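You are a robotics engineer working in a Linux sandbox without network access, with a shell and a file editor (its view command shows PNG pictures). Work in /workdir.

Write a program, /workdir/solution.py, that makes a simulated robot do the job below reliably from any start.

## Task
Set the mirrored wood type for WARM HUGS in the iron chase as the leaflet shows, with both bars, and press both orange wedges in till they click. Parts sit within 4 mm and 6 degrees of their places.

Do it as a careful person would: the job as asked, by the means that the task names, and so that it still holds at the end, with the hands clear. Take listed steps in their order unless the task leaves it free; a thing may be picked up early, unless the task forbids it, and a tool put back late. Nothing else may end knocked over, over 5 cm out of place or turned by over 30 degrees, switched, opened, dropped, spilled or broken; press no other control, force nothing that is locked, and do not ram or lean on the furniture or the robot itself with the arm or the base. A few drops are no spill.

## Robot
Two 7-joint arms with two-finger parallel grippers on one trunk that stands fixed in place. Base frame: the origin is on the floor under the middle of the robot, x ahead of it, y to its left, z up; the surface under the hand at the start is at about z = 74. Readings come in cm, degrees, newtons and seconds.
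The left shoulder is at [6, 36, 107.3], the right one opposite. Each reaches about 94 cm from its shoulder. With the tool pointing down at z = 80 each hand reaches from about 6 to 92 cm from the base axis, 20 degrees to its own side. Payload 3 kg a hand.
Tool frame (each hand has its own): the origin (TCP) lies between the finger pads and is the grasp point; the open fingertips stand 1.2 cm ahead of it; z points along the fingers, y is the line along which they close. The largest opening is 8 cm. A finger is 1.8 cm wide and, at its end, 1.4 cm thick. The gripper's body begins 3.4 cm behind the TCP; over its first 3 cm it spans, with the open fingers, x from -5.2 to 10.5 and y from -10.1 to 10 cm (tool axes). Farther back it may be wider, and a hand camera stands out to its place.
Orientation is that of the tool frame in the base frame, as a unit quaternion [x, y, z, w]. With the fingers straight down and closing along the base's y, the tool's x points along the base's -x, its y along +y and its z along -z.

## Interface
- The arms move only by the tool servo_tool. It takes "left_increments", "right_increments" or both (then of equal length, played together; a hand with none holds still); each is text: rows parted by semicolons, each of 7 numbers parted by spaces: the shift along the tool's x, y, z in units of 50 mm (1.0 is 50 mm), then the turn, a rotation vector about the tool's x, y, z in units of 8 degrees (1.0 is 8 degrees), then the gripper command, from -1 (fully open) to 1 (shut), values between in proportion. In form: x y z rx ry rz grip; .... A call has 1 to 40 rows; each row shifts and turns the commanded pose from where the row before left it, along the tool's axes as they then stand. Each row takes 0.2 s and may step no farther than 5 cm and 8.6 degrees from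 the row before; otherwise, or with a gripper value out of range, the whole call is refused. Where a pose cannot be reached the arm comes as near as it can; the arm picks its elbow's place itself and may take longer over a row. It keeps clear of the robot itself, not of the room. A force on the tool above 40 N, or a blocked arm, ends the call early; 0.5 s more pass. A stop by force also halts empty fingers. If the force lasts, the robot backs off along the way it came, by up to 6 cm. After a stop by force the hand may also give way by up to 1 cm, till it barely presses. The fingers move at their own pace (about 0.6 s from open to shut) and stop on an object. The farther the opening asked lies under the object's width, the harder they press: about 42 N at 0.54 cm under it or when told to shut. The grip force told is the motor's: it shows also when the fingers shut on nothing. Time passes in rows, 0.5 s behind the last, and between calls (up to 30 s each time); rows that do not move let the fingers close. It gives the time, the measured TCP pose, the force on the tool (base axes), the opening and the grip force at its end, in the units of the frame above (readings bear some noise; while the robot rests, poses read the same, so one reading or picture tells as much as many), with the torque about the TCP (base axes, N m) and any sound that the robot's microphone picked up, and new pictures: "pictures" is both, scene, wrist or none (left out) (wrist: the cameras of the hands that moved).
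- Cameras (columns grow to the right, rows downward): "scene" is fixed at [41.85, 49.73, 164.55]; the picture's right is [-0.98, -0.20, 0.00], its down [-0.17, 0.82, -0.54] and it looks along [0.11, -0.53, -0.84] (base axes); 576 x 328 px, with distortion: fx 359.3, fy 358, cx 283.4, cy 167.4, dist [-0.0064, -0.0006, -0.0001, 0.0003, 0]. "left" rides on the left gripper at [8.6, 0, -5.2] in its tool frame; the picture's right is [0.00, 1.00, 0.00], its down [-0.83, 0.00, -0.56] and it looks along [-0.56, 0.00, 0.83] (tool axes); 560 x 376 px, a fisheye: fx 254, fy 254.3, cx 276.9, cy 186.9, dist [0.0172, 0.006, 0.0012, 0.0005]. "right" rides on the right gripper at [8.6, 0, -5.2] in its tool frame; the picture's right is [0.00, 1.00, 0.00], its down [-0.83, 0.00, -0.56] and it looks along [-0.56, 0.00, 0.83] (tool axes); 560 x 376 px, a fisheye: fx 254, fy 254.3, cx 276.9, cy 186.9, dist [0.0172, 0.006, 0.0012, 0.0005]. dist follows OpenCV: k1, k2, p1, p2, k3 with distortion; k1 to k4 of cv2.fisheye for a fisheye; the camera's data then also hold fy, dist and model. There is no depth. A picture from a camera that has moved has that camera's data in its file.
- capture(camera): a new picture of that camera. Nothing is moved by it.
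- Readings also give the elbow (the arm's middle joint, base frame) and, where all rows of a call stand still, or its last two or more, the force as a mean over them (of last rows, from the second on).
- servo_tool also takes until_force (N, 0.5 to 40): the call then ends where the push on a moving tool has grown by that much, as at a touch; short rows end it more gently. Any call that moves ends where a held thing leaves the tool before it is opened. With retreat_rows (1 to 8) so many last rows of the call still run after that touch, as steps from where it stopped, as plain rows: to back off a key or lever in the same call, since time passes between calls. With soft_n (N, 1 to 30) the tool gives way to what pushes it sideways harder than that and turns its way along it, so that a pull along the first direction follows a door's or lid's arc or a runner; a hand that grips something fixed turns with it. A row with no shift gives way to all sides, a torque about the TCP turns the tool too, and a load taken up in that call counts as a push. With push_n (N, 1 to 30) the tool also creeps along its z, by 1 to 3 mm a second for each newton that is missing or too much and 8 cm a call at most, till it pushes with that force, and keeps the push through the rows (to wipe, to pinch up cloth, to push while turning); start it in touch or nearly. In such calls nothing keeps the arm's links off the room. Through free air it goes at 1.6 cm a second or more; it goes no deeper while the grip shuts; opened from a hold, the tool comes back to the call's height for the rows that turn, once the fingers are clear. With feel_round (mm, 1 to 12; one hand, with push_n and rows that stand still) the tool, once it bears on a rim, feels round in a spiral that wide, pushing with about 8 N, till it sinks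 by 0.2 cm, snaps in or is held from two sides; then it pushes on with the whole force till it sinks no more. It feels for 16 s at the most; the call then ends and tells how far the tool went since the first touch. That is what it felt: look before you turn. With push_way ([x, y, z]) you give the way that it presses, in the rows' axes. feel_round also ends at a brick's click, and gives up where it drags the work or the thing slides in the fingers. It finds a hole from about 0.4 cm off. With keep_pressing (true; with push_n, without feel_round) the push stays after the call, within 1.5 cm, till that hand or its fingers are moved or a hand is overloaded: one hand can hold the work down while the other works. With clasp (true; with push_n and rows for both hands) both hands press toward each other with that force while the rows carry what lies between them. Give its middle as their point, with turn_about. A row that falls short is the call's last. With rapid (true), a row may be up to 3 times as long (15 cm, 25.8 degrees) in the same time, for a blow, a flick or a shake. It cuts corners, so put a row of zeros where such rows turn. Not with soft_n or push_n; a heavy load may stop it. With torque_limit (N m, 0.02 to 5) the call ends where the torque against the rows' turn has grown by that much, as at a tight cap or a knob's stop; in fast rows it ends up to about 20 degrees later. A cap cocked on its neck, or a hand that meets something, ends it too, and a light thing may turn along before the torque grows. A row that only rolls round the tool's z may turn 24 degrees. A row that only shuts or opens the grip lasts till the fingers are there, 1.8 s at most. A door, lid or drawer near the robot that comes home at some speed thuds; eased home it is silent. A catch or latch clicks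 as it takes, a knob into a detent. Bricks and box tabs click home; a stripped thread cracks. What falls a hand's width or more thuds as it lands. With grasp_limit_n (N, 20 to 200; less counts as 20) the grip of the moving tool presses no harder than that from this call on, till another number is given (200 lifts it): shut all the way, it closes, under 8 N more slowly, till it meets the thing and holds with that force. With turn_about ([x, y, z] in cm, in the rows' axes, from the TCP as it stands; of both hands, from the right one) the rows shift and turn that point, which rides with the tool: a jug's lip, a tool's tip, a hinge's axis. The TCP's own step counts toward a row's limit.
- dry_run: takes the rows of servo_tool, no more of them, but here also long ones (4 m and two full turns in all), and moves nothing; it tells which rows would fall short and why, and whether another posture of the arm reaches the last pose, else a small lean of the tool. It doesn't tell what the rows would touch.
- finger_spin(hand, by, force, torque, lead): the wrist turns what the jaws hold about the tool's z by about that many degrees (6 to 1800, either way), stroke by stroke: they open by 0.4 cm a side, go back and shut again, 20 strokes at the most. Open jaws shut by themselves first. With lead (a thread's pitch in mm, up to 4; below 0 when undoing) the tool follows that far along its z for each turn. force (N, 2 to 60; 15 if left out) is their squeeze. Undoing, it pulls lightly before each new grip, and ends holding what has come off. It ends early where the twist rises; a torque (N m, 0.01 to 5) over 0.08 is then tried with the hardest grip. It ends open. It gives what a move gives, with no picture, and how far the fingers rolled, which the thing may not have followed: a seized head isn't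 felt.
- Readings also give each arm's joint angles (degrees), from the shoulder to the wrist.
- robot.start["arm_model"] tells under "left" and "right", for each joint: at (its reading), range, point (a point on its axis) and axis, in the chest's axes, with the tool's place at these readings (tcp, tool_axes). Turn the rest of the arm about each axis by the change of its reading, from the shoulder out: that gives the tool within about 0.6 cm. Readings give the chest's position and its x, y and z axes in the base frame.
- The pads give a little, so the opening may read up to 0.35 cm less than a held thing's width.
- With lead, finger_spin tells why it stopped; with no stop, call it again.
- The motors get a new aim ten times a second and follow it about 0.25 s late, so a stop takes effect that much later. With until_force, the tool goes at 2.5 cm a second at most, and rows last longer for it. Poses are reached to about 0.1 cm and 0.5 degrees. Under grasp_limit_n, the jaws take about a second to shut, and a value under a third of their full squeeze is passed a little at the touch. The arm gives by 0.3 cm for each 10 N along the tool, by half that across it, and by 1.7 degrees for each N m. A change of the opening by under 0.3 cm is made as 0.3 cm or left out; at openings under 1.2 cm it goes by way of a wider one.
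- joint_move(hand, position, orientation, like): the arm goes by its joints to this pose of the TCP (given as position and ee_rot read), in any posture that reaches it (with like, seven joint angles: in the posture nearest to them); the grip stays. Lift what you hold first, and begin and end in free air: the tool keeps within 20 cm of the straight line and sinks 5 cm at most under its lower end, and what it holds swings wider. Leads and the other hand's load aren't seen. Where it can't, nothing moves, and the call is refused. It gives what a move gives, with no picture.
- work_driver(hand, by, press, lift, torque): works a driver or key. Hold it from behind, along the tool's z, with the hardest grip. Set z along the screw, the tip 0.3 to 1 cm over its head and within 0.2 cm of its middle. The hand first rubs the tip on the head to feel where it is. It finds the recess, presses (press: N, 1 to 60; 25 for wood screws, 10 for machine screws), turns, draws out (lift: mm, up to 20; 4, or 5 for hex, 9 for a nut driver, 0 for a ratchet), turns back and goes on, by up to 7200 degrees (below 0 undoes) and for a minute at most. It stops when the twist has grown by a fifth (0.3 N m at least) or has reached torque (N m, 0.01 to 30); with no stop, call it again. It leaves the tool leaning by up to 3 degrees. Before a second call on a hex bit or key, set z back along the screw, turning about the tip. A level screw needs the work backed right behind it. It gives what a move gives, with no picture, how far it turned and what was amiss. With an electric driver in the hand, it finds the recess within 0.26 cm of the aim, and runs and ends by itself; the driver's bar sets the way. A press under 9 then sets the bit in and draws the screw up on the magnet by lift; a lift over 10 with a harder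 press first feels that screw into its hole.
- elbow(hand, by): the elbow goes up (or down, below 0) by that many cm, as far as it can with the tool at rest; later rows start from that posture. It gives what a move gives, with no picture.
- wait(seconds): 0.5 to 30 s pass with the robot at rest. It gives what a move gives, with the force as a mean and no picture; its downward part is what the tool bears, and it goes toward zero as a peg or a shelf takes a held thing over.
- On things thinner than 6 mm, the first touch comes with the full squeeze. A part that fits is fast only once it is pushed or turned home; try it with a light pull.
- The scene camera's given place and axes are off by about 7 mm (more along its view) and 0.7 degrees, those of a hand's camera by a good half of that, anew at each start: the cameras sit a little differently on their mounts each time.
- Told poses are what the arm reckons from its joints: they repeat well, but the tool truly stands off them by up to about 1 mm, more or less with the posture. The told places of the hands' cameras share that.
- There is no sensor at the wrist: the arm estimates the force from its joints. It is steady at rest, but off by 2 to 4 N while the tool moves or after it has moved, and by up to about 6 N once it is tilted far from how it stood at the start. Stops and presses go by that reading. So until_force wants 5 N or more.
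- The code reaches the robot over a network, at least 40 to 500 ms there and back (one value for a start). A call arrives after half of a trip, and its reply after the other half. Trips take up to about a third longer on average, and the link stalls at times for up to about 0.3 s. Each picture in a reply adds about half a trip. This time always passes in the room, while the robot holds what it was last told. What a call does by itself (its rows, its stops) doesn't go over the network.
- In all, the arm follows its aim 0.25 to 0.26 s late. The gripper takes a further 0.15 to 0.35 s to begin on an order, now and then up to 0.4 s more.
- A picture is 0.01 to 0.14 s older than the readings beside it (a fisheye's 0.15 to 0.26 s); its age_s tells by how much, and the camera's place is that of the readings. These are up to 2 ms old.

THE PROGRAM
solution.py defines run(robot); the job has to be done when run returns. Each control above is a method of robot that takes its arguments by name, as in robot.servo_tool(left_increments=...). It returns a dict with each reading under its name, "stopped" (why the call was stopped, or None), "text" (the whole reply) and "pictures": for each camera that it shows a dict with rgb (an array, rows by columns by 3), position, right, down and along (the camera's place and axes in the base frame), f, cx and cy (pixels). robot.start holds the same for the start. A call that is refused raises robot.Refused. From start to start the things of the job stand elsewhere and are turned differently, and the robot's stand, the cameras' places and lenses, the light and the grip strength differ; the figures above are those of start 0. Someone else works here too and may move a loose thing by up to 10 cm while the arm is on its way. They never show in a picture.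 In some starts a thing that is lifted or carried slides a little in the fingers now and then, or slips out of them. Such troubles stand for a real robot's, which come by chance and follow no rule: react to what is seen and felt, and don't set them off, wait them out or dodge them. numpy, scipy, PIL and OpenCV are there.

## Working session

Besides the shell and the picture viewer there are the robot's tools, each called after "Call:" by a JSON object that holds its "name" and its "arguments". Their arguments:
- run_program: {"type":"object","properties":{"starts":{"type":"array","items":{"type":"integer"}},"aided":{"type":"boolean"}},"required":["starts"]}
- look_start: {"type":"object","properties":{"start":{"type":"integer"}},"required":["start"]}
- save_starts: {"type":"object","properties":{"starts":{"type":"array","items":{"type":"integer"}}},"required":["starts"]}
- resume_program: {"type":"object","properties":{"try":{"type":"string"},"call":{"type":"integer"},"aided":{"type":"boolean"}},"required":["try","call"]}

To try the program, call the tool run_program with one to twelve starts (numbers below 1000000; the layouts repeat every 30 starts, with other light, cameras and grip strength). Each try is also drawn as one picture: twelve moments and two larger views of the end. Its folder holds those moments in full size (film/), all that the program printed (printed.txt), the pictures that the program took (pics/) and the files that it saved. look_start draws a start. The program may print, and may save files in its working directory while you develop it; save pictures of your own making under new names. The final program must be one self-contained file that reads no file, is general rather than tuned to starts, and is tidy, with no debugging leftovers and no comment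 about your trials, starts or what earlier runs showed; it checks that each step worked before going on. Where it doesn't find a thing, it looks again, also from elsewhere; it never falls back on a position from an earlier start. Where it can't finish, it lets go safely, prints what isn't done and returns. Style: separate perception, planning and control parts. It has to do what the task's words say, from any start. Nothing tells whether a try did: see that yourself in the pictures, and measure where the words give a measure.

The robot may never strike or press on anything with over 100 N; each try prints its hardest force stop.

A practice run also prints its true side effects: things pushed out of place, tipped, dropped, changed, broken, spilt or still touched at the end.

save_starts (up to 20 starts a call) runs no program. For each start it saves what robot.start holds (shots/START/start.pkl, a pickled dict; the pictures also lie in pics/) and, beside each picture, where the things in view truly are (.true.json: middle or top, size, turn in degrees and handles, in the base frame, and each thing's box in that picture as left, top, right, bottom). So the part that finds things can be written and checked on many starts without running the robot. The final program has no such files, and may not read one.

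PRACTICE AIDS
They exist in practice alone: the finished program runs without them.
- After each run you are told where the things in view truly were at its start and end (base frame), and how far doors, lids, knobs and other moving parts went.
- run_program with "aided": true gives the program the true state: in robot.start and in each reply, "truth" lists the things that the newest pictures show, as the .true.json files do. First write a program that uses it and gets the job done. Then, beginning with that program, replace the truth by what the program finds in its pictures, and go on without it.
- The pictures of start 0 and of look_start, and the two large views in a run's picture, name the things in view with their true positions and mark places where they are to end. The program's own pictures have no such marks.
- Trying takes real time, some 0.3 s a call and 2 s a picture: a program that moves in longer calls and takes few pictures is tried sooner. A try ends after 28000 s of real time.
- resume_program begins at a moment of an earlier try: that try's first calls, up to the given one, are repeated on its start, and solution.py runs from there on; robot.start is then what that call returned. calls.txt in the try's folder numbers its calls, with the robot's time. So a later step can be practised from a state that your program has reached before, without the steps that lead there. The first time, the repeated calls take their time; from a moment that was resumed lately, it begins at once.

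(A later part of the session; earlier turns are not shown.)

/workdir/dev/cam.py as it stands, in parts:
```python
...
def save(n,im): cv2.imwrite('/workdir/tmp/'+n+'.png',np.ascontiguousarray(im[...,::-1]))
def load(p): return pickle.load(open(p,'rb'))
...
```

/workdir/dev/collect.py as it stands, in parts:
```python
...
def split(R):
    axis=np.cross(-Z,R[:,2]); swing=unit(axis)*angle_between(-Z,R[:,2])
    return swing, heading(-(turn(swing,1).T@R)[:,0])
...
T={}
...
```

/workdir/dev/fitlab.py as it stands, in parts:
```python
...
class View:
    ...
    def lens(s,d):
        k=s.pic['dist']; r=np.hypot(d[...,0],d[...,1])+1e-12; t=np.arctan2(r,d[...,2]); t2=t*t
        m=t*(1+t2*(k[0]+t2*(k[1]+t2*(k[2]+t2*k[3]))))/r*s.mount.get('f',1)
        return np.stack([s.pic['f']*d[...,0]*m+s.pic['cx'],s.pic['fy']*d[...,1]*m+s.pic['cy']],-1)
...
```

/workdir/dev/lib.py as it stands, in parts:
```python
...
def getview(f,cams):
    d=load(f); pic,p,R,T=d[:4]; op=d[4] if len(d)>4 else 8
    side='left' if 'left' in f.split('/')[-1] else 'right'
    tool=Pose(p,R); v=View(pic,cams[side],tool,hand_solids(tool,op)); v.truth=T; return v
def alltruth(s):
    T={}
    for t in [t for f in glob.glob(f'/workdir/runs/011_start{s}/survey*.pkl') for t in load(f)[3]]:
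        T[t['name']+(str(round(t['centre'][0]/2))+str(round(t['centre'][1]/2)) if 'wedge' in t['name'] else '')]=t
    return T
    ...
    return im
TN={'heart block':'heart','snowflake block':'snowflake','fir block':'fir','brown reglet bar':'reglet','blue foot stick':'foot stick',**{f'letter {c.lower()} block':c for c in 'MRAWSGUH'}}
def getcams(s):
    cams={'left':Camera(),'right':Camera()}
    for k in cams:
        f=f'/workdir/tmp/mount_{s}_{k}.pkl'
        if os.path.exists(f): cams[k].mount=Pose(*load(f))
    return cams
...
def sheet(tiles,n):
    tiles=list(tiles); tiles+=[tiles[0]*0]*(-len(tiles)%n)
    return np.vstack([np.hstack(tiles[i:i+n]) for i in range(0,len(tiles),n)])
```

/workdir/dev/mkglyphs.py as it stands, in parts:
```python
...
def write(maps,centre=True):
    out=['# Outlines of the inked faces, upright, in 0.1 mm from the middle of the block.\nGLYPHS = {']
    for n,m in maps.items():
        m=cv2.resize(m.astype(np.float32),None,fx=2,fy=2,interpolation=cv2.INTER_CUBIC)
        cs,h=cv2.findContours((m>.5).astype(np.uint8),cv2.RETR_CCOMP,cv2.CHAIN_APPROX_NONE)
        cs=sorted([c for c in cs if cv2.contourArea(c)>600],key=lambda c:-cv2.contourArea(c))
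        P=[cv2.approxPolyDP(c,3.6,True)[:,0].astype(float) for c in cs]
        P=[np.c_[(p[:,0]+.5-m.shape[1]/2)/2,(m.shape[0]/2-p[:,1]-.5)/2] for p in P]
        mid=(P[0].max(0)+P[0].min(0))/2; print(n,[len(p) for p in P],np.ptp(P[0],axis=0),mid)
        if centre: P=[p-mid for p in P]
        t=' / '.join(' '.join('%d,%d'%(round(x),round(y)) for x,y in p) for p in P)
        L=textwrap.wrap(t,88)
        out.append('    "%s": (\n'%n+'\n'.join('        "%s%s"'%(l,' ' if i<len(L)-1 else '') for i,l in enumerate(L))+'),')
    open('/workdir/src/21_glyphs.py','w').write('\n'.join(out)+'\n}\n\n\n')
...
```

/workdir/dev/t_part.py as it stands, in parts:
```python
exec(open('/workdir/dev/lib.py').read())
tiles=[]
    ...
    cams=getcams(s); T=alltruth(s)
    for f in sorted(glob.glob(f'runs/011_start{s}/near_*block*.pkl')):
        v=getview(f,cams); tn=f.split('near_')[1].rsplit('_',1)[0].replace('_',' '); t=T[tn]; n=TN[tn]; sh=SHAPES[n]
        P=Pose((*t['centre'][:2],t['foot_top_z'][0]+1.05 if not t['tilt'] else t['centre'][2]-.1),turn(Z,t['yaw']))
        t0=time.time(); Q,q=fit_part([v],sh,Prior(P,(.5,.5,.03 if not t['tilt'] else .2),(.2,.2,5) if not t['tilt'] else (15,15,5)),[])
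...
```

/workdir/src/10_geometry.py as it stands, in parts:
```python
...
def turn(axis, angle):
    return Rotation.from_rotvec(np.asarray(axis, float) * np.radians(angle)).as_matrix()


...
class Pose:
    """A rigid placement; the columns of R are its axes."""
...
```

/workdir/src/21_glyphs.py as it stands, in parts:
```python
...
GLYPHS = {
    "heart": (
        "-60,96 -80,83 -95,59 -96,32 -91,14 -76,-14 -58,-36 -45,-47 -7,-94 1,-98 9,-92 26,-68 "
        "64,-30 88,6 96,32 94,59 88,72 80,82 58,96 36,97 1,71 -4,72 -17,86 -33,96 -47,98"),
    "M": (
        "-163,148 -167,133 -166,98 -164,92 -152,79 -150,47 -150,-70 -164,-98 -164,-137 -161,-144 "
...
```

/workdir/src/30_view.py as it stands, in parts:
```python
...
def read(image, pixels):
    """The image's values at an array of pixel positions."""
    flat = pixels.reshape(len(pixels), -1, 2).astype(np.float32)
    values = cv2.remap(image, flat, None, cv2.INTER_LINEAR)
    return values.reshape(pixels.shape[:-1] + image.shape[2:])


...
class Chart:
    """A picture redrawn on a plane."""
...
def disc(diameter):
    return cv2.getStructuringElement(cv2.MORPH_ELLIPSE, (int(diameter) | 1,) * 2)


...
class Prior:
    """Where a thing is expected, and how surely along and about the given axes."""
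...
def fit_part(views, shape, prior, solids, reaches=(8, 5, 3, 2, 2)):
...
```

View /workdir/tmp/part.png

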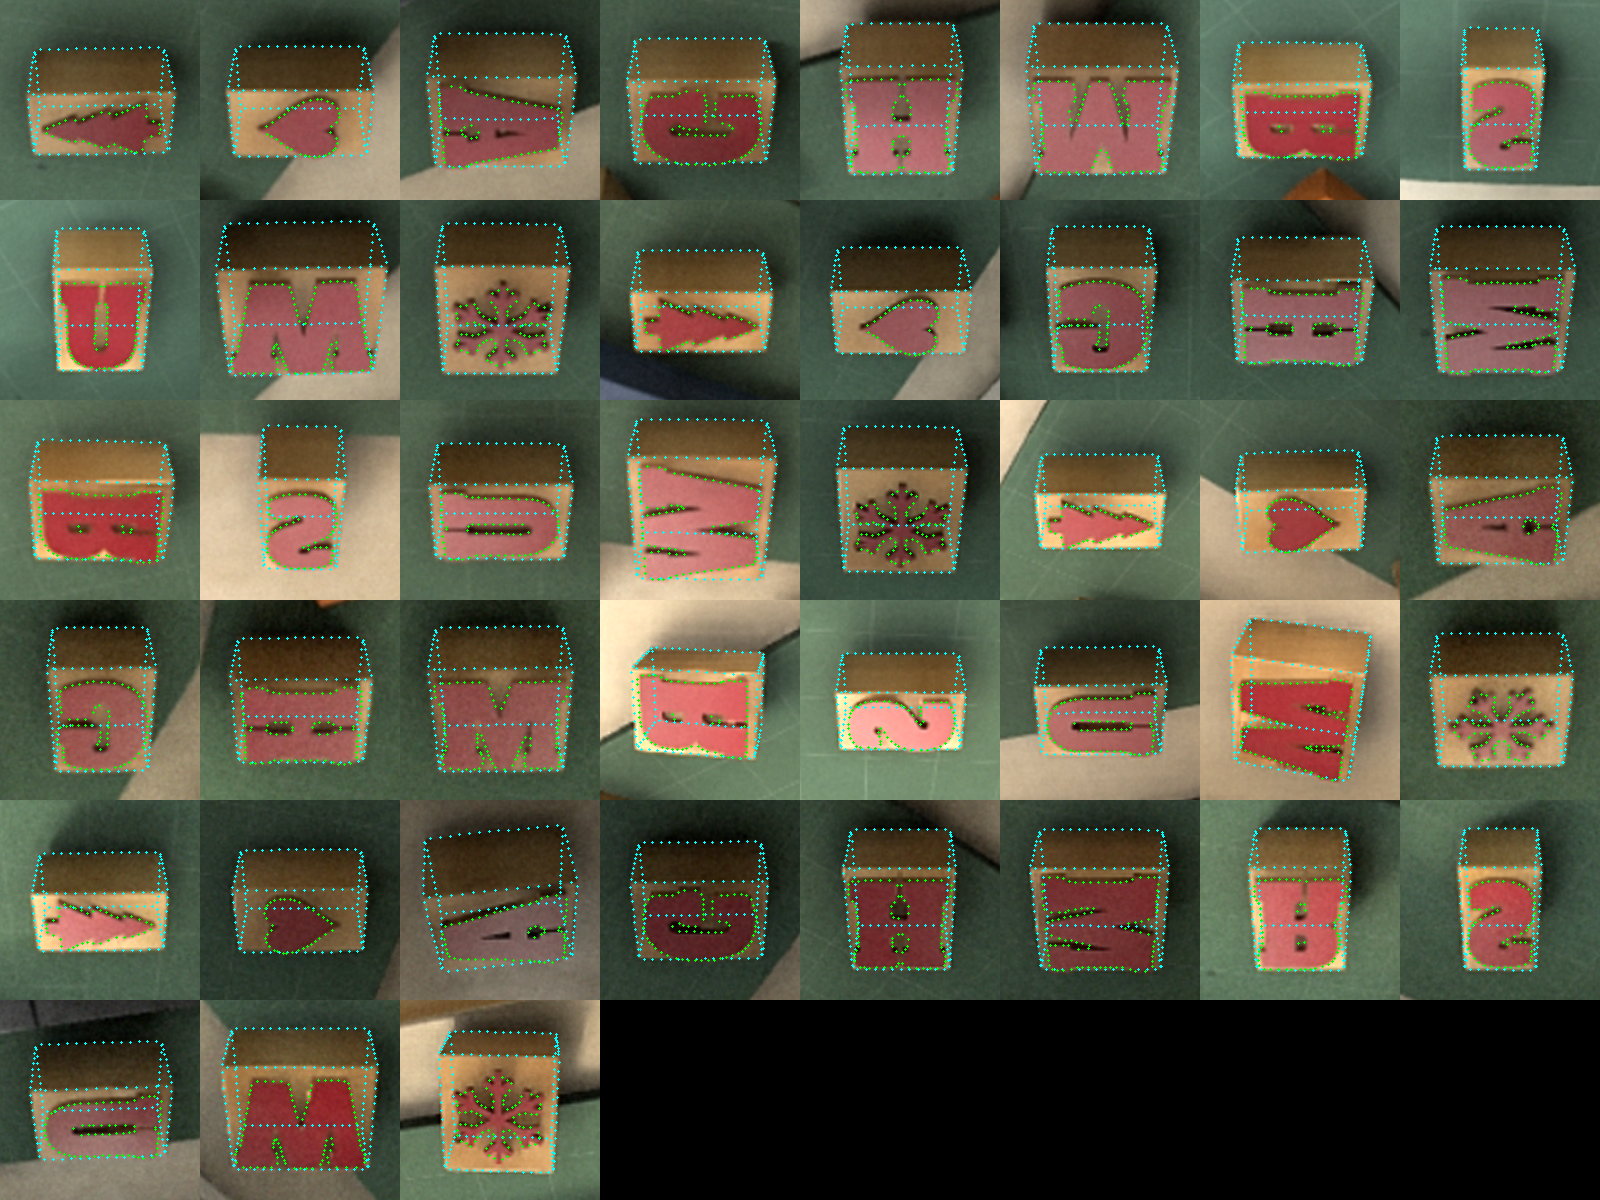

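```bash
cd /workdir && ls runs/006_start3 | tr '\n' ' '; cp tmp/mount_left.pkl tmp/m3l.pkl; python - <<'E'
import pickle
print(pickle.load(open('/workdir/tmp/mount_left.pkl','rb')))
E
cat > dev/t_avg.py <<'E'
exec(open('/workdir/dev/lib.py').read())
acc={}
def add(v,n,P,tilted):
    sh=SHAPES[n]
    Q,q=fit_part([v],sh,Prior(P,(.5,.5,.1 if not tilted else .2),(.2,.2,5) if not tilted else (15,15,5)),[])
    if q<.6: return
    ch=Chart(v,Q@Pose((0,0,1.25)),2.2,50); raw=v.lens['rgb'].astype(np.float32)
    im=cv2.remap(raw,ch.pixels[...,0].astype(np.float32),ch.pixels[...,1].astype(np.float32),cv2.INTER_LANCZOS4)
    acc.setdefault(n,[]).append(np.transpose(im,(1,0,2))[::-1])
for s in (9,16,17,29):
    cams=getcams(s); T=alltruth(s)
    for f in sorted(glob.glob(f'runs/011_start{s}/near_*block*.pkl')):
        v=getview(f,cams); tn=f.split('near_')[1].rsplit('_',1)[0].replace('_',' '); t=T[tn]; n=TN[tn]
        add(v,n,Pose((*t['centre'][:2],t['foot_top_z'][0]+1.05 if not t['tilt'] else t['centre'][2]-.1),turn(Z,t['yaw'])),t['tilt'])
cams=getcams(3)
for f in sorted(glob.glob('runs/006_start3/[ab]_*block*.pkl')):
    d=load(f); tn=[k for k in TN if k.replace(' ','_') in f][0]; t=[t for t in d[3] if t['name']==tn]
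    if not t: continue
    t=t[0]; v=getview(f,cams); add(v,TN[tn],Pose((*t['centre'][:2],t['foot_top_z'][0]+1.05 if not t['tilt'] else t['centre'][2]-.1),turn(Z,t['yaw'])),t['tilt'])
rows=[]
for n in ('S','H','snowflake'):
    L=[np.clip(i*200/np.percentile(i,99),0,255).astype(np.uint8) for i in acc[n]][:6]; m=np.mean(L,0).astype(np.uint8)
    rows+=L+[L[0]*0]*(6-len(L))+[m,m[::-1,::-1]]
save('avg',sheet(rows,8))
E
python dev/t_avg.py
```

```text
a_fir_block.pkl a_heart_block.pkl a_letter_a_block.pkl a_letter_g_block.pkl a_letter_h_block.pkl a_letter_m_block.pkl a_letter_r_block.pkl a_letter_s_block.pkl a_letter_u_block.pkl a_letter_w_block.pkl a_snowflake_block.pkl b_fir_block.pkl b_heart_block.pkl b_letter_a_block.pkl b_letter_g_block.pkl b_letter_h_block.pkl b_letter_m_block.pkl b_letter_r_block.pkl b_letter_s_block.pkl b_letter_u_block.pkl b_letter_w_block.pkl b_snowflake_block.pkl cal0.pkl cal1.pkl cal10.pkl cal11.pkl cal12.pkl cal13.pkl cal14.pkl cal15.pkl cal16.pkl cal2.pkl cal3.pkl cal4.pkl cal5.pkl cal6.pkl cal7.pkl cal8.pkl cal9.pkl calR0.pkl calR1.pkl calR10.pkl calR11.pkl calR12.pkl calR13.pkl calR14.pkl calR15.pkl calR16.pkl calR2.pkl calR3.pkl calR4.pkl calR5.pkl calR6.pkl calR7.pkl calR8.pkl calR9.pkl calls.txt film film.png pics printed.txt solution.py (array([-0.07157743, -0.288714  , -0.04361141]), array([[ 0.99994567,  0.0102501 ,  0.00189569],
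       [-0.0102608 ,  0.99993096,  0.00572719],
       [-0.00183685, -0.00574633,  0.9999818 ]]))
```

View /workdir/tmp/avg.png

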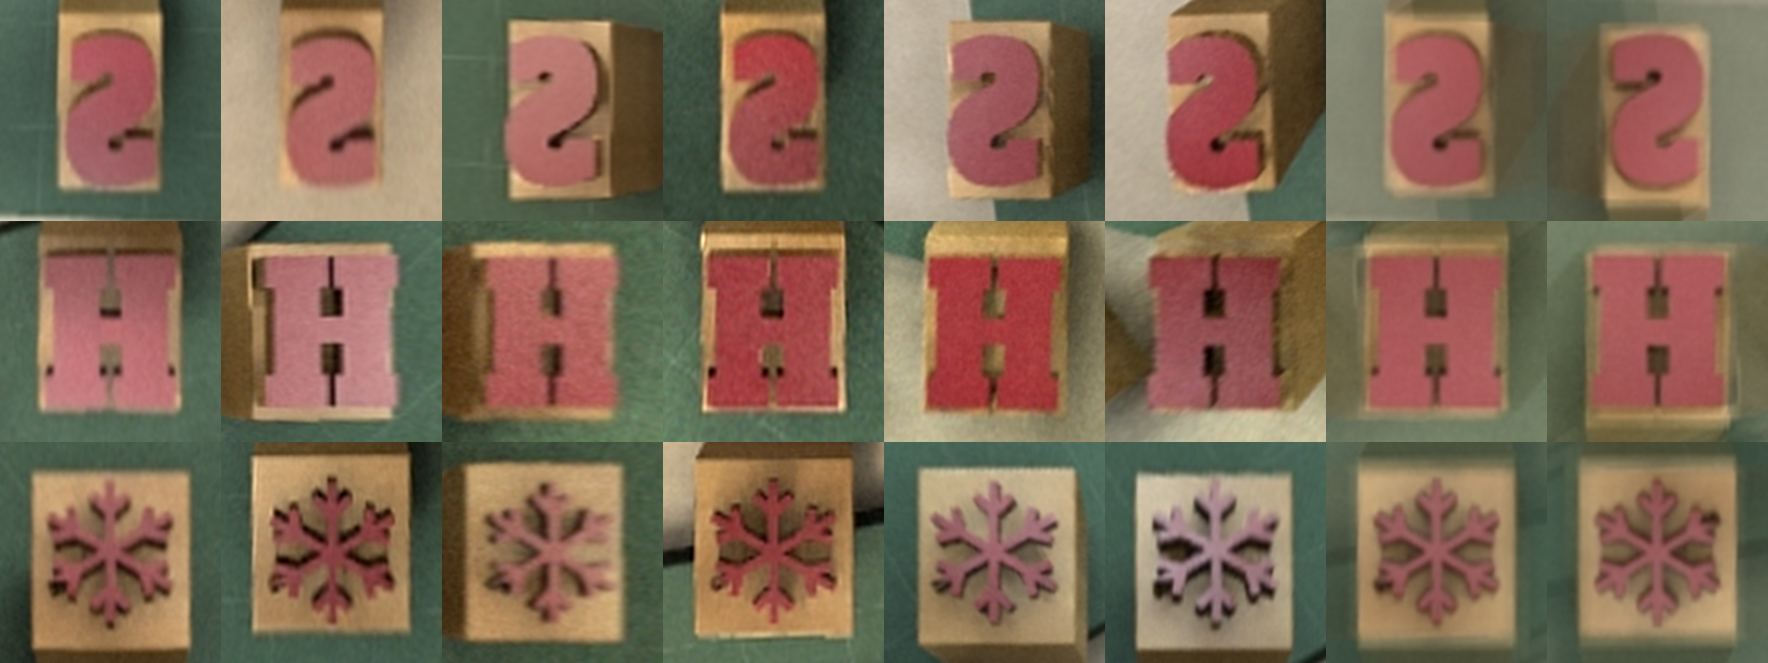

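```bash
cd /workdir && cat >> dev/t_avg.py <<'E'
import mkglyphs
maps={}
for n in mkglyphs.NAMES:
    M=[]
    for im in acc[n]:
        m=(im[...,0]+im[...,2]-2*im[...,1])/(im.sum(-1)/3+30)
        t=np.zeros(m.shape,np.uint8); cv2.fillPoly(t,[np.round((l*(50,-50)+110)*16).astype(np.int32) for l in SHAPES[n].loops],1,shift=4)
        core=cv2.erode(t,disc(7))>0
        body=np.zeros(m.shape,bool); w=int(SHAPES[n].size[0]*25)-4; body[25:-25,110-w:111+w]=True
        lo=np.median(m[body&~(cv2.dilate(t,disc(7))>0)]) if (body&~(cv2.dilate(t,disc(7))>0)).sum()>50 else -.05
        # raw (linear-in-mix) ink, normalised by the local level of the inked face
        r=im[...,0]+im[...,2]-2*im[...,1]-lo*(im.sum(-1)/3+30)
        hi=cv2.GaussianBlur(r*core,(0,0),14)/(cv2.GaussianBlur(core*1.0,(0,0),14)+1e-4)
        M.append(np.clip(r/np.maximum(hi,5),-.1,1.2)*(cv2.dilate(t,disc(15))>0))
    m=np.mean(M,0)
    if n=='snowflake':
        ys,xs=np.nonzero(m>.5); c=(xs.mean(),ys.mean())
        m=np.mean([cv2.warpAffine(m,cv2.getRotationMatrix2D(c,a,1),m.shape[::-1]) for a in range(0,360,60)],0)
    if n in ('snowflake','fir','heart','H'):
        ys,xs=np.nonzero(m>.5); m=(m+cv2.warpAffine(m,np.array([[-1,0,2*xs.mean()],[0,1,0]]),m.shape[::-1]))/2
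    maps[n]=cv2.GaussianBlur(cv2.resize(m,None,fx=2,fy=2,interpolation=cv2.INTER_CUBIC),(0,0),1)
if len(sys.argv)>1: mkglyphs.write(maps)
exec(open('src/21_glyphs.py').read()); tiles=[]
for n,m in maps.items():
    im=cv2.cvtColor((np.clip(m,0,1)*200).astype(np.uint8),cv2.COLOR_GRAY2RGB)
    cv2.polylines(im,[np.round(np.array([p.split(',') for p in l.split()],float)*(1,-1)+220.5).astype(np.int32) for l in GLYPHS[n].split('/')],True,(255,0,0),1); tiles.append(im[40:-40,20:-20])
save('avg',sheet(tiles,4))
E
sed -i 's/approxPolyDP(c,3.6,True)/approxPolyDP(c,4.5,True)/' dev/mkglyphs.py
python dev/t_avg.py w >/dev/null; python dev/t_avg.py w; wc src/21_glyphs.py
```

```text
heart [19] [188.  190.5] [0.25 1.  ]
M [50] [331.5 304.5] [-1.  -0.5]
R [40, 9] [230.5 306.5] [-1. -1.]
A [22, 7, 5] [269.5 307. ] [-1.   -0.75]
W [45] [371.5 304.5] [0.5 1. ]
snowflake [97] [243. 278.] [1.75 0.75]
S [41] [179.5 299. ] [-0.5  -1.25]
G [45] [241.  300.5] [-0.75 -1.  ]
U [21, 10] [221.  302.5] [1.75 1.  ]
H [34, 10, 9] [260.5 303. ] [-1.   -0.75]
fir [33] [158.5 293.5] [ 0. -5.]
  63  581 4499 src/21_glyphs.py
```

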